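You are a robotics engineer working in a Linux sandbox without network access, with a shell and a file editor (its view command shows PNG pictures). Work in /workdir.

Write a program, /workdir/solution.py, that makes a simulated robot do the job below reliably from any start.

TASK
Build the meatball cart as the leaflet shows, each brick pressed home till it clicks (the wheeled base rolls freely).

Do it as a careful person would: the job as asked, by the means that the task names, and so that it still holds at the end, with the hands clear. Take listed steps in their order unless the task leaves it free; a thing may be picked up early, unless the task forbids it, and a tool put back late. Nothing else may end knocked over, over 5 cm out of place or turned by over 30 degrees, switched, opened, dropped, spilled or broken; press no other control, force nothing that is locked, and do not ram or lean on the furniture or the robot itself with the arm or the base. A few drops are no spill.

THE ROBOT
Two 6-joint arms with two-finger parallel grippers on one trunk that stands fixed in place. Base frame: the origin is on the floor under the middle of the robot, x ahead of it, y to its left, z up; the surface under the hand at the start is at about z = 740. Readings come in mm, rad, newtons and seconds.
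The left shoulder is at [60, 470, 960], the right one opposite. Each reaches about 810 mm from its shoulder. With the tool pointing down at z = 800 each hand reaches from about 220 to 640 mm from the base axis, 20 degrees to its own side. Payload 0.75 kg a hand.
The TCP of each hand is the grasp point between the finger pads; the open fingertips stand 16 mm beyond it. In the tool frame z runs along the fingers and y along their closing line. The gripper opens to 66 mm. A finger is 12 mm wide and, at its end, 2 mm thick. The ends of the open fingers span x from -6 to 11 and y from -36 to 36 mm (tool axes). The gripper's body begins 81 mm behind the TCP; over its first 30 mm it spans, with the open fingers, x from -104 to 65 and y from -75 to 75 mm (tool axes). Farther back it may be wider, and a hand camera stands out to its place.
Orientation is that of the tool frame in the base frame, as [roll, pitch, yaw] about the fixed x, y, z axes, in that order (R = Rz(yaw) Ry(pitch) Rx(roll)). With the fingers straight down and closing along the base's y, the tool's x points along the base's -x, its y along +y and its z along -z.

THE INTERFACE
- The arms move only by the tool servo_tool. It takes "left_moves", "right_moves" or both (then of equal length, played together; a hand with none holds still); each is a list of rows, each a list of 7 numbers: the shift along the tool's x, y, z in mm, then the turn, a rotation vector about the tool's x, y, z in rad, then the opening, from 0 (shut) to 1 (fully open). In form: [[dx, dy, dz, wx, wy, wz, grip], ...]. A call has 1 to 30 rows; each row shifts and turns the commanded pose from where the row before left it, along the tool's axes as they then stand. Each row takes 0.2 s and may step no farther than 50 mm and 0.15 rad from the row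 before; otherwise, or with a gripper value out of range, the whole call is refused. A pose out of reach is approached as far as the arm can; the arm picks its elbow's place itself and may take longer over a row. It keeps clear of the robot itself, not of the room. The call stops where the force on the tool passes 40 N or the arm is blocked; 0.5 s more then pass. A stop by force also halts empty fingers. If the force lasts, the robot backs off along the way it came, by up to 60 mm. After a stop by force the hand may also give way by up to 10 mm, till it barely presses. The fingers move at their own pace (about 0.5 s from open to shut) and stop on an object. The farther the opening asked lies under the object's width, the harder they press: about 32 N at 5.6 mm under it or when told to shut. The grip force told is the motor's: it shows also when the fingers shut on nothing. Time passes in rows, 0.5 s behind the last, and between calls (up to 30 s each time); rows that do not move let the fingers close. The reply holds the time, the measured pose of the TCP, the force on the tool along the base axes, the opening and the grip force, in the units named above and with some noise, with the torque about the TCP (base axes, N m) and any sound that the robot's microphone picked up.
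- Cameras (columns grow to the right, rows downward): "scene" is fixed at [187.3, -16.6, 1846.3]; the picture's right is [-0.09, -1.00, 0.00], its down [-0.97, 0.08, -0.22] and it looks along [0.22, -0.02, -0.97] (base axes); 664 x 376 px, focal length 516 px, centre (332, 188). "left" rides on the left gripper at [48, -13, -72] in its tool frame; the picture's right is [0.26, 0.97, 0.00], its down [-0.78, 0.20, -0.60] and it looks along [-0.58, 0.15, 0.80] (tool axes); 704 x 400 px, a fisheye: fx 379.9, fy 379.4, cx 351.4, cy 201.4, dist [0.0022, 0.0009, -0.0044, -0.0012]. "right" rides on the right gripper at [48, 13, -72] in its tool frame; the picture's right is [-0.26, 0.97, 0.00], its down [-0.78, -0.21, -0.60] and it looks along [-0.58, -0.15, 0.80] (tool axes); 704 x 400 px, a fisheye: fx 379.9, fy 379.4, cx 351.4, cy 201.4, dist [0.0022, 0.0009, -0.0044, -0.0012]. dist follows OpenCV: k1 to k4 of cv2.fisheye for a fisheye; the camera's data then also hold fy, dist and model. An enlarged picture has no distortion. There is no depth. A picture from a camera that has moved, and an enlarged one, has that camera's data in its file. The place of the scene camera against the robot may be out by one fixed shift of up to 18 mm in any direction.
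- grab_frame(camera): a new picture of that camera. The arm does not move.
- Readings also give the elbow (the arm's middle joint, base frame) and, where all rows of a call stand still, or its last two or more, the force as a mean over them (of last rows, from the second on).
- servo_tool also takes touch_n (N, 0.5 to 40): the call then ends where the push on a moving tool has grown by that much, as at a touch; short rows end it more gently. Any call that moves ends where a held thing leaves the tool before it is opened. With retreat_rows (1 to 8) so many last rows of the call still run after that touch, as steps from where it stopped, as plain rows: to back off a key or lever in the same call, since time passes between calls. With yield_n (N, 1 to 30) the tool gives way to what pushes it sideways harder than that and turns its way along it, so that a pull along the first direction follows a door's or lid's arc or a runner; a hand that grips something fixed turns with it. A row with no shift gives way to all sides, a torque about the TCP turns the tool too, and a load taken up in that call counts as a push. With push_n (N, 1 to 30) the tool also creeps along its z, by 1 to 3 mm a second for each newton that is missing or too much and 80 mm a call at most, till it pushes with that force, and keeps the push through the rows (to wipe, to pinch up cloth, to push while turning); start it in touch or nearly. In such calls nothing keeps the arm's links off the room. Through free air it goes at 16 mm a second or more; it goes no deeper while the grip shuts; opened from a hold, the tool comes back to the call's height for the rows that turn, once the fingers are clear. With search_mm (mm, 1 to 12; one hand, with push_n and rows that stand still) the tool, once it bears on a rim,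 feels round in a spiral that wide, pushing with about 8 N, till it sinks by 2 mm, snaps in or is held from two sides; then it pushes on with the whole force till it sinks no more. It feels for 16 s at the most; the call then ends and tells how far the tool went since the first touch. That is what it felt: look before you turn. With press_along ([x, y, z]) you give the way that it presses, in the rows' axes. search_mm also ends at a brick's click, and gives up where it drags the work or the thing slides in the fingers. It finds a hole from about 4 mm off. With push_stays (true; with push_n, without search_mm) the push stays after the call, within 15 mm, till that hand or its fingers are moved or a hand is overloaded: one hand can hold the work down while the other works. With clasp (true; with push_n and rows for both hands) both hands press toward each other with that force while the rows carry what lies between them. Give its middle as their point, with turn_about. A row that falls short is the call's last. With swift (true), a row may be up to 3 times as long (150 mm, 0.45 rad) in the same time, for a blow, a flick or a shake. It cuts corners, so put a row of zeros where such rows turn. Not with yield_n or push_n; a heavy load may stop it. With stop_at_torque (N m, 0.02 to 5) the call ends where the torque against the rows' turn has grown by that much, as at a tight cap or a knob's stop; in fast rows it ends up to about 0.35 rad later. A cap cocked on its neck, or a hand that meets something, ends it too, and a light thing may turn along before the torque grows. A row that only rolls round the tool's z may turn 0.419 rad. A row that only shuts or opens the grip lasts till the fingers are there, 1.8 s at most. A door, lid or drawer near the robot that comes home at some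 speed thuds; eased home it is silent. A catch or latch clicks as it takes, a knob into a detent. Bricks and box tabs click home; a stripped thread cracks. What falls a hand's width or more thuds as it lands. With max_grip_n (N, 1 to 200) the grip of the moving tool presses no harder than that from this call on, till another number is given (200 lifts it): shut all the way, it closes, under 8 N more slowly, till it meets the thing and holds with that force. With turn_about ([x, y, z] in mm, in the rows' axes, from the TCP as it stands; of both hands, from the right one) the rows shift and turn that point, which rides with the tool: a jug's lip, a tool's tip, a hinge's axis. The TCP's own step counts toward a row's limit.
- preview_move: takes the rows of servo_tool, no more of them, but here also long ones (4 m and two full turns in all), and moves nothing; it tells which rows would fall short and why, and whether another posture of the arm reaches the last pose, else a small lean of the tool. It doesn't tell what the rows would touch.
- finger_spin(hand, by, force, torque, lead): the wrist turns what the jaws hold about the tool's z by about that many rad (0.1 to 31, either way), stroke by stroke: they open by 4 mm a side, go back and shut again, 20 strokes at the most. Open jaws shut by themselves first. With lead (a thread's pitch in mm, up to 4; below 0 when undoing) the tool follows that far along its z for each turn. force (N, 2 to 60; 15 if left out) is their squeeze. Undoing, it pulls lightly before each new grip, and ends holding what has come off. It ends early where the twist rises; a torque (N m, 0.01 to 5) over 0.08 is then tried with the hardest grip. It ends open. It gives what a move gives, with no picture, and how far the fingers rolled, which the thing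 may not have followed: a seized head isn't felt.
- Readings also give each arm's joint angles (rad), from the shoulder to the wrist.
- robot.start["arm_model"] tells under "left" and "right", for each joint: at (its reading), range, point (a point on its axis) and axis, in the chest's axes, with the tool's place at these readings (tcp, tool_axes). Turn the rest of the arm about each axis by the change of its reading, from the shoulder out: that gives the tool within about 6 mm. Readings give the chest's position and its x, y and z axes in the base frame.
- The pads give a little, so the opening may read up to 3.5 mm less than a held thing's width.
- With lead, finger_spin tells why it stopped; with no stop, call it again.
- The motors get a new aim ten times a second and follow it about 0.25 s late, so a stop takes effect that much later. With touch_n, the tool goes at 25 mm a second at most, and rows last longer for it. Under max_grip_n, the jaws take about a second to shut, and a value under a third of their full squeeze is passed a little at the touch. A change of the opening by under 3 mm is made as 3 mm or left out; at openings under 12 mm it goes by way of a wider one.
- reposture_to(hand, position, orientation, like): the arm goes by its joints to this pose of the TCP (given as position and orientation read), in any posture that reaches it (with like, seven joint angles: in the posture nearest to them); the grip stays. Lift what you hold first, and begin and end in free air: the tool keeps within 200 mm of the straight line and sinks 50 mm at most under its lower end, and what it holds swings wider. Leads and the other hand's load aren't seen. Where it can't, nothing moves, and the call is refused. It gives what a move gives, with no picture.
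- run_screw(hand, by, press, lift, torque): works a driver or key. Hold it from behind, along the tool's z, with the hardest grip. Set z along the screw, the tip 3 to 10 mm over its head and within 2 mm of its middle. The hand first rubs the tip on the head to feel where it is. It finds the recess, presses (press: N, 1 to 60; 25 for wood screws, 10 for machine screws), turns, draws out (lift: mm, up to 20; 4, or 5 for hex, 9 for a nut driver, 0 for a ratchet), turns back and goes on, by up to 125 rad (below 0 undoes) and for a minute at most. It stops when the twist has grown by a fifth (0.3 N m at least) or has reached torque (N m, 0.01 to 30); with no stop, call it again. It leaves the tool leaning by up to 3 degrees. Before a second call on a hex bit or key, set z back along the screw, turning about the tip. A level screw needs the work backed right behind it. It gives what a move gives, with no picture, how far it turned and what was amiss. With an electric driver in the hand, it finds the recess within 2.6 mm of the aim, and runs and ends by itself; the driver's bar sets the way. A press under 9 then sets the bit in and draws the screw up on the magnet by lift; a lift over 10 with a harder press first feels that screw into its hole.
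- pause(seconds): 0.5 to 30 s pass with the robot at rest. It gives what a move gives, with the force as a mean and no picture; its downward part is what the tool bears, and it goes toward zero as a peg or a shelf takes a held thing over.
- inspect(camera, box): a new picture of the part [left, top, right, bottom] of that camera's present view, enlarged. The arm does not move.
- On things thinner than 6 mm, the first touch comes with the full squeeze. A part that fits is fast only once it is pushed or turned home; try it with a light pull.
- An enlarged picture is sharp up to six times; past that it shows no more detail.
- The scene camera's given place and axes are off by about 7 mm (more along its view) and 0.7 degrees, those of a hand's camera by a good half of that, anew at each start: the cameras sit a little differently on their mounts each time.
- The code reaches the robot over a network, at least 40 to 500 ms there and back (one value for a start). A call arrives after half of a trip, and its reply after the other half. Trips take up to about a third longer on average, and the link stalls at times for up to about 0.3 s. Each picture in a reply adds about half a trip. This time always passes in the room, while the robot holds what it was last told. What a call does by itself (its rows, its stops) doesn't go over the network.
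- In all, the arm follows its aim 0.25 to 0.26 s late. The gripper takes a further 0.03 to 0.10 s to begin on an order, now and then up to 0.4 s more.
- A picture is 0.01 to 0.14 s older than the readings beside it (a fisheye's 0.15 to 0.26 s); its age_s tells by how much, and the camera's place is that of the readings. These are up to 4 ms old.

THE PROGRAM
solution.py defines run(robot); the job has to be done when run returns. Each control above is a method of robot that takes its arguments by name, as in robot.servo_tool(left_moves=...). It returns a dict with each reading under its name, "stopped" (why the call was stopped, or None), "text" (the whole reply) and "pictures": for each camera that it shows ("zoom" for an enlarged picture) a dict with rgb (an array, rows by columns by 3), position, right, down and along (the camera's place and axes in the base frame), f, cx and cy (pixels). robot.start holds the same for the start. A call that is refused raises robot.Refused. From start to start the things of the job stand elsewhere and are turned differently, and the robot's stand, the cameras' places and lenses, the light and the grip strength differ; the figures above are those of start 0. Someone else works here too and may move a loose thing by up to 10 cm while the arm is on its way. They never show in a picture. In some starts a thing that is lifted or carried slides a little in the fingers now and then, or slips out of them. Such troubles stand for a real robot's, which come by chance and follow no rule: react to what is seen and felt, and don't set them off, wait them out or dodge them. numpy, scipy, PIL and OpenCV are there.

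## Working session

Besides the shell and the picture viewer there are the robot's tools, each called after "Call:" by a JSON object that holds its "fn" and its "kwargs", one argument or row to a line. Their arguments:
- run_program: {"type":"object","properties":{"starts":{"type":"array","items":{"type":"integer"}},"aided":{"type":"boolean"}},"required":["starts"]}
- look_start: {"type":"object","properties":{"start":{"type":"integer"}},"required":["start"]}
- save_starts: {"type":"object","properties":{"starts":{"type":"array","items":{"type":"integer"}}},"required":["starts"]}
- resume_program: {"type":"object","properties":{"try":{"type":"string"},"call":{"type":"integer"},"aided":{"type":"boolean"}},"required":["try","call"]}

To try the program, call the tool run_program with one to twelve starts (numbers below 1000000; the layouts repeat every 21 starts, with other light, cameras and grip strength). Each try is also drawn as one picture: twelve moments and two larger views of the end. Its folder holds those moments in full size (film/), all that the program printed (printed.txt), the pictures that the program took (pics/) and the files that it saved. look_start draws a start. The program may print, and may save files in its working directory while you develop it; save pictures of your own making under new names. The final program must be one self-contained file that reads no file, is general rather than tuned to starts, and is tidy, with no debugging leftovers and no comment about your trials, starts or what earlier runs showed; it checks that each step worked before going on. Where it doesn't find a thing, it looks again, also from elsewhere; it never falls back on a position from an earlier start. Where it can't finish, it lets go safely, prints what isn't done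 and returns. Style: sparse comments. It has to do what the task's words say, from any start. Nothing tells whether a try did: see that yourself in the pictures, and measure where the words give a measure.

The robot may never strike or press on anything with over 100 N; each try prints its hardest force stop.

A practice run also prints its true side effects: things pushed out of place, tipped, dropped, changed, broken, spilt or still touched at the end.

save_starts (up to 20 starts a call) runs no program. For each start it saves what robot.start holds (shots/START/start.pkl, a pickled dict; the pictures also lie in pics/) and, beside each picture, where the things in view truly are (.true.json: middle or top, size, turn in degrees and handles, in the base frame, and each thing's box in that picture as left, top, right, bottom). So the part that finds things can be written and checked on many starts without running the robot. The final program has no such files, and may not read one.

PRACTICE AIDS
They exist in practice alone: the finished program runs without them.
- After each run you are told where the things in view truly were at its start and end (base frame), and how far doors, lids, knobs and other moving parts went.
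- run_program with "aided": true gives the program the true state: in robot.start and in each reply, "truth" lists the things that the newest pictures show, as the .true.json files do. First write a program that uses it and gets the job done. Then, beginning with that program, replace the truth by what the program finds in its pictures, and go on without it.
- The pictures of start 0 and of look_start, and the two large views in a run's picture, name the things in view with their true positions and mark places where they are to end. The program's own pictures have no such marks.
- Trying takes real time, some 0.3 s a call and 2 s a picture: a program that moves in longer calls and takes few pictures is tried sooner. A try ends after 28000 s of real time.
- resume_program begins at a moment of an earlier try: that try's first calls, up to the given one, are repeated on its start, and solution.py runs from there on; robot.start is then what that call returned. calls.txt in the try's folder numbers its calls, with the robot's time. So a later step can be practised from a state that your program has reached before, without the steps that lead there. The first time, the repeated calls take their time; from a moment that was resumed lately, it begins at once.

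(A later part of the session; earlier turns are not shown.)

```bash
cd /workdir && cat src/7_scene.py
```

```text
# ---------------------------------------------------------------- what is where

CELL, CORNER, CELLS = 5.0, np.array([0.0, -1000.0]), (240, 400)
LEAFLET_WIDTH, LEAFLET_HEIGHT, LEAFLET_LEAN = 420.0, 275.0, 0.38


def cells_of(points):
    index = ((np.asarray(points)[..., :2] - CORNER) // CELL).astype(int).clip(0, np.array(CELLS) - 1)
    return index[..., 0], index[..., 1]


def nearest_turn(W, like, period):
    """W, turned by its part's symmetry so that it is most like another pose."""
    turn = yaw_of(inv(W) @ like)
    return W @ flat(0, 0, 0, turn - wrap(turn, period))


def level(W):
    return flat(W[0, 3], W[1, 3], TABLE, yaw_of(W))


def settled(kind, W, eye=None):
    """A pose put right by what is known of the table; its error lies along the way from the eye."""
    gap = apply(W, kind.corners)[:, 2].min() - TABLE
    if gap < 5:
        ray = EZ if eye is None else W[:3, 3] - eye
        W = shift(*-gap * ray / ray[2]) @ W
    return level(W) if gap < 5 and tilt_of(W) < 0.12 else W


class Part:
    def __init__(self, kind, W):
        self.kind, self.pose, self.votes = kind, W, {}
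        self.misses = []  # the hand's poses at which taking it failed
        self.unseen = False

    @property
    def astray(self):
        """Whether it lies otherwise than upright on the table."""
        return self.pose[2, 3] > TABLE + 0.01 or self.pose[2, 2] < 0.9999

    @property
    def blocks(self):
        if not self.astray:
            return placed_blocks(self.kind.blocks, self.pose)
        points = apply(self.pose, self.kind.corners)
        middle, size, degrees = cv2.minAreaRect(points[:, :2].astype(np.float32))
        return np.array([(*middle, np.radians(degrees), size[0] / 2, size[1] / 2, 0, points[:, 2].max())])


class Scene:
    """The table, the leaflet and the loose parts. One Kalman filter holds the parts' poses and both arms' errors."""

    def __init__(self, hands):
        self.hands, self.parts = hands, []
        self.stock = list(STOCK)  # what ought to stand on the table
        self.last_seen, self.heading = {}, 0.0
        self.cover = spread(*ERRORS, *ERRORS)
        self.postures = [np.zeros(6) for _ in hands]
        self.inset = None  # how far each cell lies inside the table's edge
        self.leaflet, self.leaflet_half = None, 0.0

    def slot(self, owner):
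        if isinstance(owner, Hand):
            return self.hands.index(owner) * len(ERRORS) + np.arange(len(ERRORS))
        return 2 * len(ERRORS) + 3 * self.parts.index(owner) + np.arange(3)

    def add(self, kind, W):
        self.parts.append(Part(kind, level(W)))
        self.cover = block_diag(self.cover, spread(40, 40, 0.5))
        return self.parts[-1]

    def remove(self, part):
        self.cover = np.delete(np.delete(self.cover, self.slot(part), 0), self.slot(part), 1)
        self.parts.remove(part)
        self.last_seen[part.kind] = part.pose

    def loosen(self, part, mm):
        if part in self.parts:
            self.cover[self.slot(part), self.slot(part)] += np.square([mm, mm, mm / 40])

    def near(self, W, reach, without=None):
        return [part for part in self.parts if part is not without and apart(part.pose, W) < reach]

    def of_kind(self, kind):
        return [part for part in self.parts if part.kind is kind]

    def missing(self):
        return [kind for kind in dict.fromkeys(self.stock) if len(self.of_kind(kind)) < self.stock.count(kind)]

    def sensitivity(self, hand, q, point, part=None):
        H = np.zeros((6, len(self.cover)))
        H[:, self.slot(hand)] = hand.arm.levers(q, point)
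        if part:
            H[[0, 1, 5], self.slot(part)] = -1
        return H

    def doubt(self, hand, q, part):
        """How far off a part may appear, in mm."""
        H = self.sensitivity(hand, q, part.pose[:3, 3], part)[:2]
        return np.sqrt(np.trace(H @ self.cover @ H.T))

    def absorb(self, hand, pic, part, fit):
        """Corrects the filter by one sighting."""
        camera = hand.arm.tips(pic.q) @ inv(hand.fingers)
        seen = camera @ fit.T
        miss = gap_between(nearest_turn(seen, part.pose, part.kind.period), part.pose)
        miss[5] *= part.kind.nx > 1
        ray = np.r_[seen[:3, 3] - camera[:3, 3], 0, 0, 0]
        by_size = 0.3 * np.linalg.norm(ray) / (pic.f * np.hypot(*part.kind.half))
        noise = (3 * both_axes(seen[:3, :3]) @ fit.cover @ both_axes(seen[:3, :3]).T
                 + np.outer(ray, ray) * by_size ** 2 + spread(0.15, 0.15, 0.2, 0.004, 0.004, 0.002))
        H = self.sensitivity(hand, pic.q, seen[:3, 3], part)

        def surprise():
            return miss @ np.linalg.solve(H @ self.cover @ H.T + noise, miss)

        if surprise() > 25:
            self.loosen(part, 1 + np.hypot(*miss[:2]) + 40 * abs(miss[5]))
        trace("absorb", pic.call, hand.side, part.kind.name, fit.support, fit.quality, miss, surprise(), np.linalg.norm(ray))  # dbg
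        gain = np.linalg.solve(H @ self.cover @ H.T + noise * max(1, surprise() / 6), H @ self.cover).T
        change = gain @ miss
        self.cover -= gain @ H @ self.cover
        self.cover = (self.cover + self.cover.T) / 2
        for each in self.hands:
            each.arm.correct(each.arm.errors + change[self.slot(each)])
        for each in self.parts:
            x, y, turn = change[self.slot(each)]
            each.pose = pose(rot(EZ * turn) @ each.pose[:3, :3], each.pose[:3, 3] + (x, y, 0))
        if part.kind.form == "base":
            self.heading = yaw_of(part.pose)

    def view(self, hand, pic):
        """The picture from where the filter puts its camera, with what lies off the table masked."""
        n, wobble = self.hands.index(hand), self.slot(hand)[18:]
        keep = np.exp(-np.linalg.norm(pic.q - self.postures[n]) / 0.5)
        self.postures[n] = pic.q
        self.cover[wobble] *= keep
        self.cover[:, wobble] *= keep
        self.cover[wobble, wobble] += (1 - keep ** 2) * ERRORS[18:] ** 2
        hand.arm.correct(np.r_[hand.arm.errors[:18], hand.arm.errors[18:] * keep])
        camera = hand.arm.tips(pic.q) @ inv(hand.fingers)
        H = self.sensitivity(hand, pic.q, camera[:3, 3])[2:5]
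        sigma = np.sqrt(np.diag(H @ self.cover @ H.T)) / (camera[2, 3] - TABLE, 1, 1)
        view = View(pic, camera, min(0.045, 0.005 + 1.5 * sigma.max()), hand.blockers(pic), self.heading)
        if self.inset is not None:
            ground = view.ground()
            view.mask_out((self.inset[cells_of(ground)] <= 0) | (self.leaflet_gaps(ground) < -3))
        return view

    def list_parts(self, hand, pic):
        """Adds to the candidates what one picture of the survey shows."""
        view = self.view(hand, pic)
        for fit in sorted(view.detect(KINDS), key=lambda fit: (STOCK.count(fit.kind), -fit.count)):
            if view.slack > 0.025 and (fit.kind.ny == 1 or fit.quality < 0.7):
                continue
            W = hand.arm.tips(pic.q) @ inv(hand.fingers) @ fit.T
            gaps = [apart(W, part.pose) / (12 + min(40, 3 * self.doubt(hand, pic.q, part)) * (part.kind is fit.kind))
                    for part in self.parts]
            part = self.parts[np.argmin(gaps)] if min(gaps, default=1) < 1 else self.add(fit.kind, W)
            for kind, vote in fit.votes.items():
                part.votes[kind] = part.votes.get(kind, 0) + vote
            if part.kind is not fit.kind and max(part.votes, key=part.votes.get) is fit.kind:
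                part.kind, part.pose = fit.kind, level(W)
                self.loosen(part, 10)
            if part.kind is fit.kind:
                self.absorb(hand, pic, part, fit)
        return view

    def take_stock(self):
        """Keeps the candidates that best make up the leaflet's parts."""
        votes = np.array([[part.votes.get(kind, 0) for kind in STOCK] for part in self.parts]).reshape(-1, len(STOCK))
        chosen = {self.parts[a]: STOCK[b] for a, b in zip(*linear_sum_assignment(-votes)) if votes[a, b] > 0.35}
        for part in list(self.parts):
            note("  ", part.kind.name, part.pose[:2, 3].round(), round(np.degrees(yaw_of(part.pose))), {k.name[:9]: round(float(v), 1) for k, v in part.votes.items()}, "" if chosen.get(part) is part.kind else "-> " + (chosen[part].name if part in chosen else "dropped")) if chosen.get(part) is not part.kind else 0  # dbg
            if part not in chosen:
                self.remove(part)
            elif part.kind is not chosen[part]:
                part.kind = chosen[part]
                self.loosen(part, 6)

    def chart(self, views):
        """Finds the table's top and the foot of the leaflet."""
        wood, rim = np.zeros(CELLS, bool), np.zeros(CELLS, bool)
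        for view in views:
            ground = view.ground()
            near = np.linalg.norm(ground - view.camera[:3, 3], axis=-1) < 800
            wood[cells_of(ground[swell(view.wood, -2) & near])] = True
            for blob in blobs(swell(swell(view.colour["white"], 2), -2)):
                if blob.sum() > 1800:
                    rim[cells_of(ground[blob & near & swell(view.wood, 5)])] = True
        top = max(blobs(swell(swell(wood, -2), 2)), key=np.sum)
        hull = cv2.convexHull(np.argwhere(top)[:, ::-1].astype(np.int32))
        top = cv2.fillConvexPoly(np.zeros(CELLS, np.uint8), hull, 1)
        self.inset = cv2.distanceTransform(swell(top, 1).astype(np.uint8), cv2.DIST_L2, 5) * CELL
        points = (np.argwhere(rim) + 0.5) * CELL + CORNER
        points = points[points[:, 0] > 420]
        while len(points) > 20:
            lines = [(np.sum(np.abs(depths - d) < 4), yaw, d) for yaw in np.arange(-0.4, 0.41, 0.01)
                     for depths in [points @ (np.cos(yaw), np.sin(yaw))]
                     for d in [np.argmax(np.bincount((depths / 4).astype(int).clip(0))) * 4 + 2]]
            count, yaw, d = max(lines)
            if count < 20:
                break
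            local = apply(inv(flat(0, 0, 0, yaw) @ shift(d)), np.c_[points, np.zeros(len(points))])
            low, high = np.percentile(local[np.abs(local[:, 0]) < 4, 1], (1, 99))
            self.leaflet = flat(0, 0, 0, yaw) @ shift(d - 3, (low + high) / 2, TABLE)
            self.leaflet_half = LEAFLET_WIDTH / 2 + abs(LEAFLET_WIDTH - high + low) / 2 + 5
            points = points[local[:, 0] < -25]

    def learn(self, shots):
        """Calibrates the arms on the survey's pictures, then reads the pictures again."""
        for hand, pic in shots:
            self.list_parts(hand, pic)
        self.chart(self.view(hand, pic) for hand, pic in shots)
        for part in list(self.parts):
            self.remove(part)
        self.cover *= 2
        for hand, pic in shots:
            self.list_parts(hand, pic)
        self.take_stock()

    def study(self, hand, pic, focus=None, sought=None, around=None):
        """Brings the parts in a picture up to date, and may seek a fallen one around a point. Returns their fits."""
        view, fits = self.view(hand, pic), {}
        self.loosen(focus, 1.0)
        for part in sorted(self.parts, key=lambda part: (not part.astray, part is not focus)):
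            shown = view.cover(part.kind, part.pose) & ~view.covered & ~view.taken
            if shown.sum() < 60:
                continue
            others = [other for other in self.near(part.pose, 120, part) if part.astray or other.astray]
            span = 1.5 * np.clip(round(1 + 1.3 * self.doubt(hand, pic.q, part)), 2, 5)
            turns = np.array([-1.5, 0, 1.5]) / np.hypot(*part.kind.half)
            if part.astray:
                fit = view.fit_freely(part.kind, part.pose, others)
                fit.share = 1.0
            else:
                fit = view.fit(part.kind, part.pose, span, turns, view.taken, 2, others)
            if part is focus and part.kind.form == "base" and fit.support < 0.75:
                rolled = [view.fit(part.kind, part.pose @ shift(x), 7.5, turns, view.taken, 1, others) for x in (-PITCH, PITCH)]
                fit = max(fit, *rolled, key=lambda each: each.support * each.match + 0.1 * (each is fit))
            trace("track", pic.call, part.kind, fit.T, fit.support, fit.quality, fit.count, fit.share, part is focus, view.blockers)  # dbg
            note("  weak", round(fit.support, 2), round(fit.match, 2), round(fit.count)) if part is focus and (fit.support * fit.match < 0.5 or fit.count < 35) else 0  # dbg
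            if fit.quality > 0.5 or (fit.support * fit.match > 0.42 and fit.count > 25 and part is focus):
                fits[part] = fit
                view.taken |= swell(fit.mask, 2)
            elif share(view.wood, shown) > 0.7 and shown.sum() > 0.4 * fit.mask.sum() and fit.share > 0.3:
                note("gone:", part.kind.name, part.pose[:2, 3].round(), pic.call)  # dbg
                self.remove(part)
            else:
                view.taken |= shown & (fit.share < 0.4)
        for fit in view.detect(list(dict.fromkeys(self.stock))):
            others = sorted((part for part in self.of_kind(fit.kind) if part not in fits and not part.astray),
                            key=lambda part: apart(part.pose, fit.pose))
            there = [part for part in self.parts if apart(part.pose, fit.pose) < 12]
            if others and others[0] in there:
                part = others[0]
            elif fit.quality < 0.68 or any(part in fits or part.kind in fit.votes for part in there):
                continue
            elif fit.kind in self.missing():
                part = self.add(fit.kind, fit.pose)
            elif others and apart(others[0].pose, fit.pose) < 130:
                part = others[0]
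            else:
                continue
            note("MOVED", part.kind.name, round(apart(part.pose, fit.pose))) if apart(part.pose, fit.pose) > 15 else 0  # dbg
            note("found:", part.kind.name, part.pose[:2, 3].round(), "->", fit.pose[:2, 3].round(), round(fit.quality, 2), pic.call)  # dbg
            trace("track", pic.call, part.kind, fit.T, fit.support, fit.quality, fit.count, fit.share, part is focus, view.blockers)  # dbg
            self.loosen(part, apart(part.pose, fit.pose) + 5)
            part.pose = nearest_turn(level(fit.pose), part.pose, part.kind.period)
            fits[part] = fit
        if sought in self.missing() and sought.form != "base":
            stray = max(blobs(swell(view.colour[sought.colour] & ~view.taken, -2)), key=np.sum, default=view.wood)
            middle = view.on_plane(np.argwhere(stray).mean(0)[::-1], TABLE + 20) if around is None else around
            fit = view.seek(sought, middle, self.near(shift(*middle), 220))
            note("FALLEN", *((round(fit.quality, 2), round(fit.count), fit.pose[:3, 3].round(), round(tilt_of(fit.pose), 2)) if fit else ()))  # dbg
            trace("track", pic.call, sought, fit.T, fit.support, fit.quality, fit.count, 1, True, view.blockers) if fit else 0  # dbg
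            if fit and fit.quality > 0.55:
                part = self.add(sought, fit.pose)
                part.pose, fits[part] = fit.pose, fit
        if focus:
            focus.unseen = True
        for part, fit in sorted(fits.items(), key=lambda item: item[0].astray):
            part.unseen = False
            camera = hand.arm.tips(pic.q) @ inv(hand.fingers)
            if part.astray:
                part.pose = settled(part.kind, camera @ fit.T, camera[:3, 3])
            else:
                self.absorb(hand, pic, part, fit)
        return fits

    def leaflet_gaps(self, points):
        if self.leaflet is None:
            return np.full(np.shape(points)[:-1], 1000.0)
        x, y, z = np.moveaxis(apply(inv(self.leaflet), points), -1, 0)
        face = z * np.sin(LEAFLET_LEAN) - x * np.cos(LEAFLET_LEAN)
        return np.maximum.reduce([face, np.abs(y) - self.leaflet_half, z - LEAFLET_HEIGHT])

    def blocks(self, without=None):
        return np.vstack([np.zeros((0, 7))] + [part.blocks for part in self.parts if part is not without])

    def clearance(self, points, blocks):
        """The least distance of some points from the blocks and the leaflet, up to 25 mm."""
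        gap = min(25.0, self.leaflet_gaps(points).min() - 3)
        points = points[points[:, 2] < blocks[:, 6].max(initial=0) + 25]
        if len(points):
            size = np.hypot(blocks[:, 3:4], blocks[:, 4:5]) + 25
            near = ((blocks[:, :2] + size > points[:, :2].min(0)) & (blocks[:, :2] - size < points[:, :2].max(0))).all(1)
            gap = block_gaps(points, blocks[near & (blocks[:, 6] + 25 > points[:, 2].min())]).min(initial=gap)
        return gap

    def route(self, hand, goal, margin):
        """Waypoints, in the arm's polar terms, of the lowest clear way to a pose."""
        arm, outline, blocks = hand.arm, hand.outline(), self.blocks()
        a, b = arm.polar(hand.tips), arm.polar(goal)

        def clear(v, w):
            count = 2 + int(np.abs((v - w) * (max(v[1], w[1]), 1, 1, 130, 130, 130)).max() / 12)
            for X in map(arm.from_polar, np.linspace(v, w, count)):
                points = apply(X, outline)
                if (min(self.clearance(points, blocks), points[:, 2].min() - TABLE) < margin
                        or not 150 < arm.extent(X) < STRETCH or arm.joints(X)[4] > WRIST_BEND + 0.06 or arm.meets_stand(X)):
                    return False
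            return True

        for radius, height in itertools.product((1000, 450, 330), np.arange(min(a[2], b[2]), 1080, 10)):
            ends = [np.r_[v[:2], max(v[2], height), v[3:]] for v in (a, b)]
            way = [arm.at_ease(v) for v in (ends[0], *(np.r_[v[0], min(v[1], radius), v[2:]] for v in ends), ends[1])]
            if all(clear(v, w) for v, w in zip(way, way[1:])):
                return [a, *way, b]
        raise Trouble("no clear way for the " + hand.side + " hand")
```

```bash
cd /workdir && cat src/8_plan.py
```

```text
# ---------------------------------------------------------------- choosing grips and places

PUSH_REACH = 570.0
NO_WAY = 1e6
TILTS = (0, 0.13, -0.13, 0.28, -0.28, 0.45, -0.45, 0.62, -0.62, 0.76, -0.76, 0.9, -0.9)


class Grasp:
    """The fingertips' pose in a part's frame, the width between them, and how awkward that is."""

    def __init__(self, T, width, offset=0.0, cost=0.0, spins=False, on_studs=False):
        self.pose, self.width, self.offset, self.spins, self.on_studs = T, width, offset, spins or on_studs, on_studs
        self.tilt = round(np.arctan2(T[2, 0], -T[2, 2]), 2)
        self.cost = cost + 0.3 * abs(offset) + 7 * abs(self.tilt)
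        self.gaps = (3.5, 2.5) if on_studs else (7.0, 5.0, 3.5, 2.5)  # how far each finger may stand off before it shuts


def leaning(offset, height, tilt):
    return pose(rot(EY * tilt) @ DOWN, (offset, 0, height))


def faces(kind):
    """The yaws at which the fingers can shut on a part, with its half sizes along and between them."""
    for yaw in np.arange(0, 6.28, np.pi / 8 if kind.form == "round" else np.pi / 2):
        length, side = kind.half if abs(np.cos(yaw)) > 0.5 else kind.half[::-1]
        if side < 32:
            yield yaw, length, side


def body_grasps(kind):
    for yaw, length, side in faces(kind):
        by_lip = kind is SLOPE and side > length
        most = {"round": 2, "slope": 4}.get(kind.form, length - 5)
        overlaps = {BASE: (7,), SLOPE: (13,), WINDOW: (13, 11.3, 6.5)}.get(kind, (13, 9.5, 6.5) if kind.height > PLATE else (13,))
        for offset, overlap, tilt in itertools.product((0, 2, -2, 4, -4, 6, -6, 12, -12, 20, -20), overlaps, TILTS):
            if abs(offset) <= most:
                height = max(0 if by_lip else kind.height - overlap, 0.8 + 5 * abs(np.sin(tilt)))
                cost = 0.35 * (13 - overlap) + 6 * (side > 30) + 2 * (side > length) + 14 * by_lip
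                yield Grasp(flat(0, 0, 0, yaw) @ leaning(offset, height, tilt), 2 * side, offset, cost, kind.form == "round")


def stud_grasps(kind):
    """Across two studs, for a part that lies far out or is hemmed in."""
    studs = np.array([block for block in kind.blocks if block[3] == STUD_R])
    for (a, b), tilt in itertools.product(itertools.permutations(studs[:, :2], 2), TILTS):
        middle, width = (a + b) / 2, round(np.hypot(*(b - a)) + 2 * STUD_R, 1)
        if np.hypot(*middle) < 9 and width < 58:
            offset, frame = np.clip(-8 * tilt, -3.8, 3.8), flat(*middle, kind.height, np.arctan2(*(b - a)[::-1]) + np.pi / 2)
            T = frame @ leaning(offset, 0.5 + 5 * abs(np.sin(tilt)), tilt)
            room = min(block_gaps(apply(T, hand_points(width + 2 * gap)), studs).min() for gap in (1.5, 3.5))
            if room > 0.15:
                yield Grasp(T, width, offset, 14 + np.hypot(*middle) / 4 + 4 * excess(1.5, room), on_studs=True)


@functools.cache
def grasps(kind):
    return sorted([*body_grasps(kind), *stud_grasps(kind)], key=lambda grasp: grasp.cost)


@functools.cache
def tumbles(kind):
    """Grasps from every side, for a part that has fallen over."""
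    found = []
    for (yaw, length, side), angle, depth in itertools.product(faces(kind), np.arange(-31, 32) * np.pi / 32, (3, 0, -3, -6)):
        middle = 2.5 if kind is SLOPE and side > length else kind.height / 2
        T = flat(0, 0, middle, yaw) @ leaning(0, 0, angle) @ shift(z=depth)
        if abs(angle) > 1 or T[2, 3] > 0.8 + 5 * abs(np.sin(angle)):
            found.append(Grasp(T, 2 * side, 0, 4 - depth / 2 + 6 * (side > 30), kind.form == "round"))
    return found


def turns_of(kind):
    return [flat(0, 0, 0, yaw) for yaw in np.arange(0, 6.28, kind.period)]


class Move:
    """A hand takes a part with some grasp and opening, and brings it to a goal."""

    def __init__(self, cost, hand, part, grasp, opening, goal=None):
        self.cost, self.hand, self.part, self.grasp, self.opening, self.goal = cost, hand, part, grasp, opening, goal


def best(moves):
    return min((move for move in moves if move and move.cost < NO_WAY), key=lambda move: move.cost, default=None)


def distances(points, point):
    return np.linalg.norm((points - point)[..., :2], axis=-1)


def excess(value, limit):
    return np.maximum(value - limit, 0)


def berth(kind):
    """How far from the cart's middle a part has to lie: the late ones are taken beside a tall cart."""
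    return 130.0 if kind in (WINDOW, ROOF, RIDGE, SLOPE, LAMP) else 95.0


def headroom(X, opening):
    """How far the hand stays over the table; the fingertips may touch it."""
    points = hand_points(round(min(opening, OPEN), 1))
    heights = apply(X, points)[:, 2] - TABLE
    return heights[points[:, 2] < -20].min() - 5 if heights.min() > -0.5 else -1.0


class Planner:
    def __init__(self, scene):
        self.scene = scene
        self.builder, self.site = None, None

    def room(self, X, opening, blocks):
        """How far the open hand stays from everything at a pose."""
        return min(self.scene.clearance(apply(X, hand_points(round(min(opening, OPEN), 1))), blocks), headroom(X, opening))

    def strain(self, hand, X, reach=REACH):
        """A cost for postures near the arm's limits."""
        if not (hand.arm.reaches(X, reach) and hand.arm.reaches(shift(z=45) @ X, STRETCH - 5)):
            return NO_WAY
        q = np.abs(hand.arm.joints(X))
        return max(0, hand.arm.extent(X) - 535) / 15 + 0.3 * q[5] + 8 * max(0, q[5] - 2.7) + q[3]

    def take(self, hand, part, grasp, W=None):
        X, opening = (part.pose if W is None else W) @ grasp.pose, None
        cost = self.strain(hand, X) + 10 * abs(X[2, 1]) if X[2, 2] < -0.4 and abs(X[2, 1]) < 0.7 else NO_WAY
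        if cost < NO_WAY:
            blocks = self.scene.blocks(without=part)
            for gap in grasp.gaps:
                opening = min(grasp.width + 2 * gap, OPEN)
                room = self.room(X, opening, blocks)
                if room > min(gap, 4):
                    break
            cost += 0.4 * (7 - gap) + 2.5 * max(0, 3 - room) + NO_WAY * (room < 0.8)
            cost += sum(12 * np.exp(-rows_needed(X, miss, 40, 0.4)) for miss in part.misses)
        return Move(grasp.cost + cost, hand, part, grasp, opening)

    def seat_cost(self, hand, X, width):
        cost = self.strain(hand, X, PUSH_REACH)
        if cost < NO_WAY:
            room = self.room(X, width + 4, self.scene.blocks())
            cost += 2 * max(0, 3.5 - room) + NO_WAY * (room < 1.0)
        return cost

    def seatings(self, hand, cart, kind, place):
        """The grasps with which a part can be pressed on, each with its cost and the part's pose on the cart."""
        found, blindness = [], {}

        def cost_of(grasp, T):
            cost = self.seat_cost(hand, cart.pose @ T @ grasp.pose, grasp.width)
            yaw = round(yaw_of(T @ grasp.pose @ pose(DOWN)) * 8 / np.pi) % 16
            if cost < NO_WAY and yaw not in blindness:
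                blockers = [(finger_shape(grasp.width), hand.fingers), (kind.shape, hand.fingers @ inv(grasp.pose))]
                edges = visible_edges(hand.pic, cart.kind.shape, hand.fingers @ inv(shift(z=8) @ T @ grasp.pose), blockers)
                blindness[yaw] = 8 * np.exp(-(edges[2] <= HOLE).sum() / 100)
            return cost + blindness.get(yaw, 0)

        for grasp in grasps(kind):
            if abs(grasp.tilt) < 0.2 and abs(grasp.offset) < 8 and grasp.cost < 14 and grasp.width < 60:
                cost, T = min(((cost_of(grasp, place @ turn), place @ turn) for turn in turns_of(kind)),
                              key=lambda option: option[0])
                if cost < NO_WAY:
                    found.append((grasp, cost + 20 * abs(grasp.tilt) + 0.3 * abs(grasp.offset), T))
        return sorted(found, key=lambda option: option[0].cost + option[1])

    def thumb_pose(self, hand, cart, spot):
        """The pose on the cart of shut fingertips that press on a spot, or None."""
        poses = [flat(*spot, yaw) @ pose(DOWN) for yaw in np.arange(4) * np.pi / 2]
        costs = [self.seat_cost(hand, shift(z=STUD_H + 2) @ cart.pose @ T, 0) for T in poses]
        return poses[np.argmin(costs)] if min(costs) < NO_WAY else None

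    def direct(self, hand, part, seatings, W=None):
        """The best way to take a part straight to its seat."""
        chosen = Move(NO_WAY, hand, part, None, None)
        for grasp, cost, T in seatings:
            if grasp.cost + cost > chosen.cost:
                break
            move = self.take(hand, part, grasp, W)
            move.cost, move.goal = move.cost + cost, T
            chosen = best([chosen, move]) or chosen
        return chosen

    def takes(self, part):
        """For each hand and lean of the hand, the best ways to take a part."""
        found = {}
        for hand, grasp in itertools.product(self.scene.hands, grasps(part.kind) + (tumbles(part.kind) if part.astray else [])):
            key = hand, grasp.tilt
            if key not in found or grasp.cost < found[key].cost:
                move = self.take(hand, part, grasp)
                found[key] = best([move, found.get(key, move)]) or move
        return sorted((move for move in found.values() if move.cost < NO_WAY), key=lambda move: move.cost)

    def spots(self):
        """Points on the table, with their distances from its edge and from the leaflet."""
        scene = self.scene
        spots = np.array([(x, y, TABLE) for x in range(150, 760, 10) for y in range(-850, 851, 10)], float)
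        spots = spots[scene.inset[cells_of(spots)] > 0]
        return spots, scene.inset[cells_of(spots)], scene.leaflet_gaps(spots)

    def set_down(self, take, rest, spots, costs, blocks, yaws, judge, patience):
        """Completes a move with the best of some spots that the hand can serve; judge adds a cost for what follows."""
        hand, chosen, X = take.hand, None, shift(z=TABLE) @ rest @ take.grasp.pose
        if X[2, 2] > -0.3 or abs(X[2, 1]) > 0.3 or headroom(X, take.grasp.width + 10) < 3:
            return None
        left = distances(spots, hand.arm.shoulder) < REACH + 5 + 215 * np.hypot(*X[:2, 2])
        while patience >= 0 and left.any():
            n = np.flatnonzero(left)[costs[left].argmin()]
            if costs[n] >= NO_WAY or chosen and take.cost + costs[n] + 1.5 > chosen.cost:
                break
            goals, before = [flat(*spots[n], yaw) @ rest for yaw in yaws(spots[n])], patience
            strains = [self.strain(hand, W @ take.grasp.pose) for W in goals]
            for m in np.argsort(strains)[:3 + 9 * (rest[2, 2] < 0.99)]:
                W = goals[m] @ take.grasp.pose
                if strains[m] < NO_WAY and self.scene.clearance(apply(W, hand_points(round(take.grasp.width + 10, 1))), blocks) > 6:
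                    patience -= 1
                    move = copy.copy(take)
                    move.cost, move.goal = take.cost + costs[n] + strains[m] + judge(goals[m]), goals[m]
                    chosen = best([move, chosen or move])
            left &= distances(spots, spots[n]) > (1 if patience < before else 15)
        return chosen

    def transfer(self, part, judge=lambda W: 0.0, avoid=(), takes=None, rests=(np.eye(4),)):
        """A move that brings a part to a free spot within the building hand's reach, or at least nearer to it."""
        spots, inset, leaflet = self.spots()
        size = max(distances(apply(rest, part.kind.corners), 0).max() for rest in rests)
        others = [other for other in self.scene.parts if other is not part]
        gaps = block_gaps(spots, np.array([other.blocks[0] for other in others]).reshape(-1, 7)).min(1, initial=500) - size
        radius, inner = distances(spots, self.builder.arm.shoulder), 300 if rests[0][2, 2] > 0.5 else 430
        costs = (excess(radius, 520) / 12 + excess(inner, radius) / 10 + excess(45, gaps) / 5 + excess(80, inset - size) / 12
                 + distances(spots, part.pose[:3, 3]) / 200 + NO_WAY * ((gaps < 14) | (inset < size + 20) | (leaflet < size + 30)))
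        berths = [self.site] + [other.pose for other in others if other.kind.name == "cart"]
        for W, keep_off in [*((W, berth(part.kind)) for W in berths), *((W, 70) for W in avoid)]:
            spare = distances(spots, W[:3, 3]) - size - keep_off
            costs += excess(40, spare) / 10 + NO_WAY * (spare < 5)
        yaws, blocks = np.arange(12) * np.pi / 6, self.scene.blocks(without=part)
        return best(self.set_down(take, rest, spots, costs, blocks, lambda spot: yaws, judge, 8)
                    for take in (self.takes(part) if takes is None else takes) for rest in rests)

    def rescue(self, part, takes=None):
        """A move that sets a part upright on the table, or else lays it so that the next move can."""
        takes, kind = self.takes(part) if takes is None else takes, part.kind

        def facing(W):
            return 10 + 10 * W[:2, 2] @ unit((W[:3, 3] - self.builder.arm.shoulder)[:2])

        move = self.transfer(part, takes=takes)
        for angle in (0.15, 0.6, 1.3, np.pi / 2) if kind.height == PLATE else (0.15, np.pi / 2):
            rests = [rest @ turn for rest in kind.sides(angle) for turn in turns_of(kind)]
            move = move or self.transfer(part, facing, takes=takes, rests=rests)
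        return move

    def way_for(self, part):
        """A move that takes away a neighbour of a part that cannot be gripped."""
        neighbours = sorted(self.scene.near(part.pose, 150, part), key=lambda other: apart(other.pose, part.pose))
        moves = (self.transfer(other, avoid=[part.pose]) for other in neighbours if other.kind.form != "base")
        return next(filter(None, moves), None)

    def in_the_way(self, points):
        """For points on the table, how far inside the cart's berth there each loose part would lie."""
        parts = [part for part in self.scene.parts if part.kind.form != "base"]
        gaps = block_gaps(points, np.array([part.blocks[0] for part in parts]).reshape(-1, 7))
        return parts, np.array([berth(part.kind) for part in parts]) - gaps

    def choose_site(self, base):
        """Picks the hand that will build, and a roomy place where the base points at its shoulder."""
        spots, inset, leaflet = self.spots()
        parts, inside = self.in_the_way(spots)
        crowding = 5 * (inside > 0).sum(1) + (inside + 40).clip(0, 40).sum(1) / 25
        moves = []
        for take in self.takes(base):
            shoulder = take.hand.arm.shoulder
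            radius = distances(spots, shoulder)
            far = sum(distances(part.pose[:3, 3], shoulder) > 560 for part in parts)
            costs = (far + crowding + excess(np.abs(radius - 410), 20) / 10 + excess(180, inset) / 3.5 + excess(200, leaflet) / 12
                     + excess(150, np.abs(spots[:, 1]) + 0.5 * spots[:, 0] - 250) / 15 + distances(spots, base.pose[:3, 3]) / 300
                     + NO_WAY * ((radius > 485) | (inset < 95) | (leaflet < 110)))

            def yaws(spot):
                return np.arctan2(*(spot - shoulder)[1::-1]) + np.array([-0.4, 0.4, np.pi - 0.4, np.pi + 0.4])

            moves.append(self.set_down(take, np.eye(4), spots, costs, np.zeros((0, 7)), yaws, lambda W: 0.0, 4))
        move = best(moves)
        self.builder = move.hand if move else self.scene.hands[int(base.pose[1, 3] < 0)]
        self.site = move.goal if move else base.pose
        return move
```

```bash
cd /workdir && sed -n 1,320p src/9_job.py
```

```text
# ---------------------------------------------------------------- the job

def lookouts(radius, height, tilt, azimuths):
    return [(azimuth, radius, height, 0, tilt, 0) for azimuth in azimuths]


# For the left arm; the right one's are mirrored.
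PARK = (0.3, 333, 1050, 0, 0.44, 0)
SURVEY = lookouts(333, 1050, 0.44, (0.3, -0.12, -0.54, -0.92, -1.25)) + lookouts(450, 1020, 0.28, (-0.85, -0.5, -0.1))
SECOND_LOOKS = lookouts(280, 1050, 0.5, (0.1, -0.33, -0.73, -1.1)) + lookouts(420, 1030, 0.33, (-1.05, -0.68, -0.3, 0.15))


def thumb_spots(kind, place):
    """Where a part on the cart can be pressed without tipping the cart over an axle."""
    offsets = {WINDOW: (), SLOPE: (-14,), ROOF: (0, -43, 43)}.get(kind, (0,))
    return [apply(place, (x, 0, kind.height)).clip((-43, -99, 0), (43, 99, 999)) for x in offsets]


class Stuck(Exception):
    """The job cannot go on."""


class Seat:
    """A held part's place on the cart, with the neighbours that it has to slide down."""

    def __init__(self, hand, cart, place):
        self.hand, self.cart, self.place, self.kind = hand, cart, place, hand.load
        self.hold, self.clicks = hand.hold, hand.clicks
        self.misses, self.bias = [], np.zeros(3)
        blocks = np.array([block for block in cart.kind.blocks if block[6] > place[2, 3] + STUD_H + 1]).reshape(-1, 7)
        foot = apply(place, self.kind.shape.points[self.kind.shape.kinds == FOOT])
        self.gate, self.aside = STUD_H, np.zeros(3)
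        for way in (EX, -EX, EY, -EY):
            met = block_gaps(foot - 2 * way, blocks).min(0) < 0
            if met.any():
                self.gate = max(self.gate, blocks[met, 6].max() - place[2, 3])
                self.aside += way
        self.slot = self.gate > 10 and not self.aside.any()
        # Beside one neighbour the part comes in at a slant and rolls the cart a little, which lines the two up.
        radial = unit((cart.pose[:3, 3] - hand.arm.shoulder) * (1, 1, 0))
        self.slant = 0.35 * radial * np.sign(radial @ cart.pose[:3, :3] @ self.aside)
        self.sill = self.gate if self.gate < 10 else STUD_H  # the height at which it may first touch something
        self.hover = 12.0 if self.aside[0] else self.sill + (2.8 if self.kind.nx > 1 else 3.8)
        # The windows stand outside the axles, where a hard push tips the cart.
        self.light_push = min(max(16, 8 + 2.6 * self.kind.nx * self.kind.ny), 13 if self.kind is WINDOW else 29 if self.kind.height > PLATE else 22)
        self.hard_push = 24 if self.kind is WINDOW else 36

    @property
    def clicked(self):
        return self.hand.clicks > self.clicks

    def over(self, height):
        """The fingertips' pose that holds the part so high on the way to its place."""
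        way = EZ * height + self.slant * (np.clip(height, 2, self.gate + 12) - STUD_H)
        return shift(*way) @ self.cart.pose @ shift(*self.bias - self.aside * (1.5, 0.1, 0)) @ self.place @ inv(self.hand.hold)

    def offset(self):
        """The part's shift and turn from its place, in the cart's axes."""
        return gap_between(self.place, inv(self.cart.pose) @ self.hand.tips @ self.hand.hold)

    def measure(self, pic):
        """The offset of a part that touches the cart, as one picture shows it."""
        held, grid = self.hand.fingers @ self.hand.hold, np.arange(-4.5, 4.6, 1.5)
        T = held @ inv(shift(z=3) @ self.place)
        poses = T @ pose_grid(list(itertools.product(grid, grid, grid[1:-1])), [EZ * 0])
        fit = search(pic, self.cart.kind.shape, T, poses, self.hand.blockers(pic), spread(3, 3, 2, 0.05, 0.05, 0.03), 4)
        note("  seen", gap_between(self.place, inv(fit.T) @ held) * DEG, round(fit.support, 2), round(fit.count))  # dbg
        return gap_between(self.place, inv(fit.T) @ held) if fit.support > 0.5 else np.full(6, np.inf)

    def came_along(self, before, after):
        """Whether the cart has kept its place in the picture while the hand rose."""
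        mask = silhouette(after, self.cart.kind.bulk, self.hand.fingers @ self.hand.hold @ inv(self.place))
        for shape, T in self.hand.blockers(after):
            mask &= ~swell(silhouette(after, shape.solids(), T), 5)
        a, b = (np.dstack(pic.slopes(3.0))[::SHRINK, ::SHRINK][mask].ravel() for pic in (before, after))
        note("  along", round(unit(a) @ unit(b), 2), mask.sum())  # dbg
        return unit(a) @ unit(b) > 0.55

    def learn(self, offset):
        """Aims the next landing against what the earlier ones were off by."""
        if np.hypot(*offset[:2]) < 4:
            self.misses.append(((offset[:3] - self.bias) * (1, 1, 0)).clip(-1.8, 1.8))
            self.bias = -np.sum(self.misses[-4:], 0) / (len(self.misses[-4:]) + 1)

    def roll_along(self):
        """A cart that the part bears on has followed the hand."""
        self.cart.pose = self.cart.pose @ shift(self.offset()[0])


class Job:
    def __init__(self, robot):
        self.hands = [Hand(robot, side) for side in ("left", "right")]
        self.scene = Scene(self.hands)
        self.planner = Planner(self.scene)
        self.built = 0  # how many of the leaflet's parts are on the cart
        self.despaired = set()  # kinds that a search has not found

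    @property
    def loose(self):
        """How many of the parts on the cart have still to click."""
        return self.built - sum(hand.clicks - hand.pops for hand in self.hands)

    def set_built(self, cart, count):
        self.built, cart.kind = count, cart_with(count)
        self.scene.stock = [cart.kind] + STOCK[count + 1:]

    def lookout(self, hand, place):
        return hand.arm.from_polar(hand.arm.at_ease(np.array(place) * (hand.outward, 1, 1, 1, 1, 1)))

    def steady(self, hand):
        if hand.adrift:
            hand.glide(shift(z=35 * (hand.tips[2, 3] < TABLE + 230)) @ hand.tips)
            hand.anchor()

    def travel(self, hand, goal, still=0):
        """Goes to a pose over whatever is in between; the other hand makes room first."""
        self.steady(hand)
        way = self.scene.route(hand, goal, 14)
        path = [X for v, w in zip(way, way[1:]) if np.abs((v - w) * (300, 1, 1, 100, 100, 100)).max() > 0.5
                for X in eased(lambda t: hand.arm.from_polar(v + (w - v) * t), 35 if hand.load else 45)] or [goal]
        other = self.hands[hand is self.hands[0]]
        if min(apart(X, other.tips) for X in path) < 340 and apart(other.tips, self.lookout(other, PARK)) > 30:
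            self.park(other)
        hand.follow(path, still)
        if np.linalg.norm((hand.tips - goal)[:3, 3]) > 7.5:  # the commanded pose is not what it is taken to be
            hand.adrift = True
            self.steady(hand)
            hand.glide(goal, still=still)
            note("  anchored", gap_between(goal, hand.tips)[:3])  # dbg

    def park(self, hand):
        self.steady(hand)
        way = self.scene.route(hand, self.lookout(hand, PARK), 14)
        hand.follow([X for v, w in zip(way, way[1:]) if np.abs(v - w).max() > 0.01
                     for X in eased(lambda t: hand.arm.from_polar(v + (w - v) * t), 45)])

    def survey(self):
        shots = []
        for hand in self.hands:
            hand.grip = OPEN
            hand.anchor()
            self.park(hand)
        for hand in self.hands:
            pics = []
            for place in SURVEY:
                self.travel(hand, self.lookout(hand, place), still=2)
                pics.append(hand.picture())
            hand.find_fingers(pics)
            shots += [(hand, pic) for pic in pics]
        trace("shots", shots)  # dbg
        self.scene.learn(shots)
        return True

    def look(self, hand, focus=None, pic=None, **search):
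        fits = self.scene.study(hand, pic or hand.inspect(), focus, **search)
        note("  look", focus.kind.name if focus else "", (round(fits[focus].support, 2), round(fits[focus].count)) if focus in fits else "not seen" if focus else "")  # dbg
        return focus in fits

    def vantage(self, hand, point, distance, roll=0.0):
        """A pose from which the hand's camera sees a point, or None."""
        camera, azimuth = inv(hand.fingers), np.arctan2(*(point - hand.arm.shoulder)[1::-1])
        for tilt in (0.35, 0.15, 0.55, -0.05, -0.25):
            R = rot(EZ * azimuth) @ rot(EY * tilt) @ DOWN @ rot(EZ * roll)
            X = pose(R, point - R @ apply(camera, (0, -0.1 * distance, distance)))
            if hand.arm.reaches(X) and self.scene.clearance(apply(X, hand.outline()), self.scene.blocks()) > 20:
                return X

    def glance(self, point, roll, **search):
        """Looks at a point with the nearer hand."""
        for hand in sorted(self.hands, key=lambda hand: np.linalg.norm(point - hand.arm.shoulder)):
            X = self.vantage(hand, point, 240, roll)
            if X is not None:
                hand.grip = OPEN
                self.travel(hand, X, still=2)
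                self.look(hand, **search)
                return

    def confirm(self, part):
        """Looks from other sides for a part that did not show, and forgets it if it still does not."""
        for roll in (0.0, 1.2, -1.2):
            if part in self.scene.parts and part.unseen:
                self.glance(part.pose[:3, 3], roll, focus=part)
        if part in self.scene.parts and part.unseen:
            self.scene.remove(part)

    def search(self, kind):
        """Looks for a missing part round where it was last, then over the whole table."""
        scene = self.scene
        if kind in scene.last_seen:
            middle = level(scene.last_seen[kind])[:3, 3] + 20 * EZ
            ring = [(middle + 110 * way, 0.0) for way in circle(5)]
            for point, roll in [(middle, 0.0), (middle, 1.3), (middle, -1.3), *ring]:
                if kind in scene.missing():
                    self.glance(point, roll, sought=kind, around=point)
        for place, hand in itertools.product(SECOND_LOOKS + SURVEY, self.hands):
            if kind in scene.missing():
                self.travel(hand, self.lookout(hand, place), still=2)
                self.look(hand, sought=kind)
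        if kind in scene.missing():
            self.despaired.add(kind)

    def locate(self, *needed):
        """Accounts for all parts. Returns those of the kinds needed."""
        scene = self.scene
        for part in list(scene.parts):
            self.confirm(part)
        for kind in scene.missing():
            if kind not in self.despaired or kind in needed and not scene.of_kind(kind):
                self.search(kind)
        for kind in needed:
            if not scene.of_kind(kind):
                raise Stuck(f"the {kind.name} is nowhere to be seen")
        return [scene.of_kind(kind) for kind in needed]

    def rise_over(self, part, X):
        """How far to lift the hand from a part, so that its camera sees the part well."""
        return max(TABLE + 55 - X[2, 3], part.blocks[:, 6].max() + 7 - X[2, 3], 24)

    def pick(self, move):
        hand, part, grasp, planned = move.hand, move.part, move.grasp, move.part.pose
        note("pick", part.kind.name, hand.side, part.pose[:2, 3].round(), "cost", round(move.cost), "tilt", grasp.tilt, "off", grasp.offset, "z", grasp.pose[2, 3].round(1), "open", move.opening, "STUDS" * grasp.on_studs, "ASTRAY" * int(part.astray))  # dbg
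        hand.grip = move.opening
        part.misses.append(planned @ grasp.pose)
        self.travel(hand, shift(z=self.rise_over(part, planned @ grasp.pose)) @ planned @ grasp.pose, still=2)
        if not self.look(hand, part):
            raise Trouble(f"the {part.kind.name} was not where it had been")
        if apart(planned, part.pose) > 15 or self.planner.take(hand, part, grasp).cost >= NO_WAY:
            raise Trouble(f"the {part.kind.name} needs another grip")
        self.straddle(hand, part, grasp)
        part.unseen = True
        hand.close_on(part.kind, part.pose, grasp)
        self.scene.remove(part)
        note("  shut", hand.opening, hand.reply[hand.side + "_grip_force"])  # dbg
        hand.glide(shift(z=20) @ hand.tips, still=1)
        self.look(hand)

    def straddle(self, hand, part, grasp):
        """Lowers the open fingers round a part."""
        gap, X = (hand.grip - grasp.width) / 2, part.pose @ grasp.pose
        up, corner = unit(EZ - X[2, 1] * X[:3, 1]), 5 * abs(X[2, 0])
        upright = pose(X[:3, :3].T @ np.c_[np.cross(X[:3, 1], up), X[:3, 1], up])
        above = max(((apply(part.pose, part.kind.corners) - X[:3, 3]) @ up).max() + 3 + corner / 2, 5)
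        grounded = int(grasp.on_studs or X[2, 3] < TABLE + 1 + corner)
        near = (0.8, 0.8, 1.5) if grasp.on_studs else (1.5, 0.25 + 0.2 * gap, 1.5)

        def goal(height, across=0.0):
            return shift(*up * (height - grounded)) @ part.pose @ grasp.pose @ shift(0, across)

        for across in (0, 0, 0.8, -0.8, 1.6, -1.6):
            if gap < 4 or hand.tips[2, 3] < goal(above)[2, 3]:
                hand.glide(goal(above), still=1)
                if not self.look(hand, part):
                    break
                hand.settle(goal(above, across), near, upright)
                hand.sink(goal(0, across))
            else:
                hand.glide(goal(0), 8, still=1)
            for n in range(5):
                x, y, z = (inv(goal(0, across) @ upright) @ hand.tips @ upright)[:3, 3]
                note("  at", np.array([x, y, z]), hand.force.round())  # dbg
                if z > 3.5 and (hand.force[2] > 7 or n or gap < 4):
                    break
                if abs(x) < 1.5 + n / 2 and abs(y) < 2.5 and -1 - n / 4 - grounded < z < 1.8 + n / 4:
                    return
                hand.retrim(0.7, shift(z=z * (hand.force[2] > 8)) @ goal(0, across))
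                hand.sink(goal(0, across), 8)
        raise Trouble(f"the fingers do not get round the {part.kind.name}")

    def release(self, hand, gap, rise):
        hand.load = None
        hand.relax()
        hand.set_grip(min(hand.grasp.width + 2 * min(gap, hand.grasp.gaps[0]), OPEN))
        hand.glide(shift(z=rise) @ hand.tips, 8, still=1)

    def put_down(self, hand, W):
        kind = hand.load
        note("put", kind.name, W[:2, 3].round(), round(tilt_of(W), 2))  # dbg
        self.travel(hand, shift(z=25) @ W @ inv(hand.hold), still=2)
        hand.refit(hand.picture())
        self.look(hand, pic=hand.pic)
        if self.scene.clearance(apply(W, np.vstack([kind.sole, kind.bulk[0]])), self.scene.blocks()) < 3:
            raise Trouble(f"the place for the {kind.name} is taken")
        hand.glide(shift(z=-2) @ W @ inv(hand.hold), 8)
        part = self.scene.add(kind, hand.tips @ hand.hold)
        note("  down", gap_between(hand.tips @ hand.hold, W) * DEG, hand.force)  # dbg
        if tilt_of(W) > 0.1:
            part.pose = settled(kind, hand.tips @ hand.hold)
        part.unseen = True
        self.release(hand, 3.5, self.rise_over(part, hand.tips))
        self.look(hand, part)

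    def watch(self, seat, pic=None):
        if not self.look(seat.hand, seat.cart, pic):
            raise Trouble("the cart is not where it was")
        if np.linalg.norm(gap_between(seat.hold, seat.hand.hold)[3:]) > 0.1:
            raise Trouble(f"the {seat.kind.name} has turned in the fingers")

    def thread(self, seat):
        """Lowers a part past the tall neighbours that stand close to its place."""
        hand = seat.hand
        for _ in range(10):
            hand.settle(seat.over(seat.gate + 3), np.array([0.5, 0.6, 1.4]) + np.abs(seat.aside), hand.hold, slant=seat.slant)
            hand.sink(seat.over(seat.gate - 5))
            self.scene.loosen(seat.cart, 2)
            self.watch(seat)
            note("  thread", seat.offset() * DEG, hand.force.round())  # dbg
            if seat.offset()[2] < seat.gate - 2.5 and np.linalg.norm(seat.offset()[3:5]) < 0.035:
                return
            hand.glide(seat.over(seat.gate + 7), 8, still=1)
            self.watch(seat)
        raise Trouble(f"the {seat.kind.name} does not pass its neighbours")

    def land(self, seat):
        """Sets a part on its studs and presses. Tells whether it has gone onto them; if not, it is lifted again."""
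        hand, hops, rise = (seat.hand, 2, 4) if seat.slot else (seat.hand, 6, 10)
        hand.settle(seat.over(seat.hover), (0.6, 0.6, 1.3), hand.hold, hops, rise, seat.slant)
        if seat.offset()[2] > seat.gate - 3 > seat.hover:  # it has come down on a neighbour
            hand.glide(seat.over(seat.gate + 7), 8, still=1)
```

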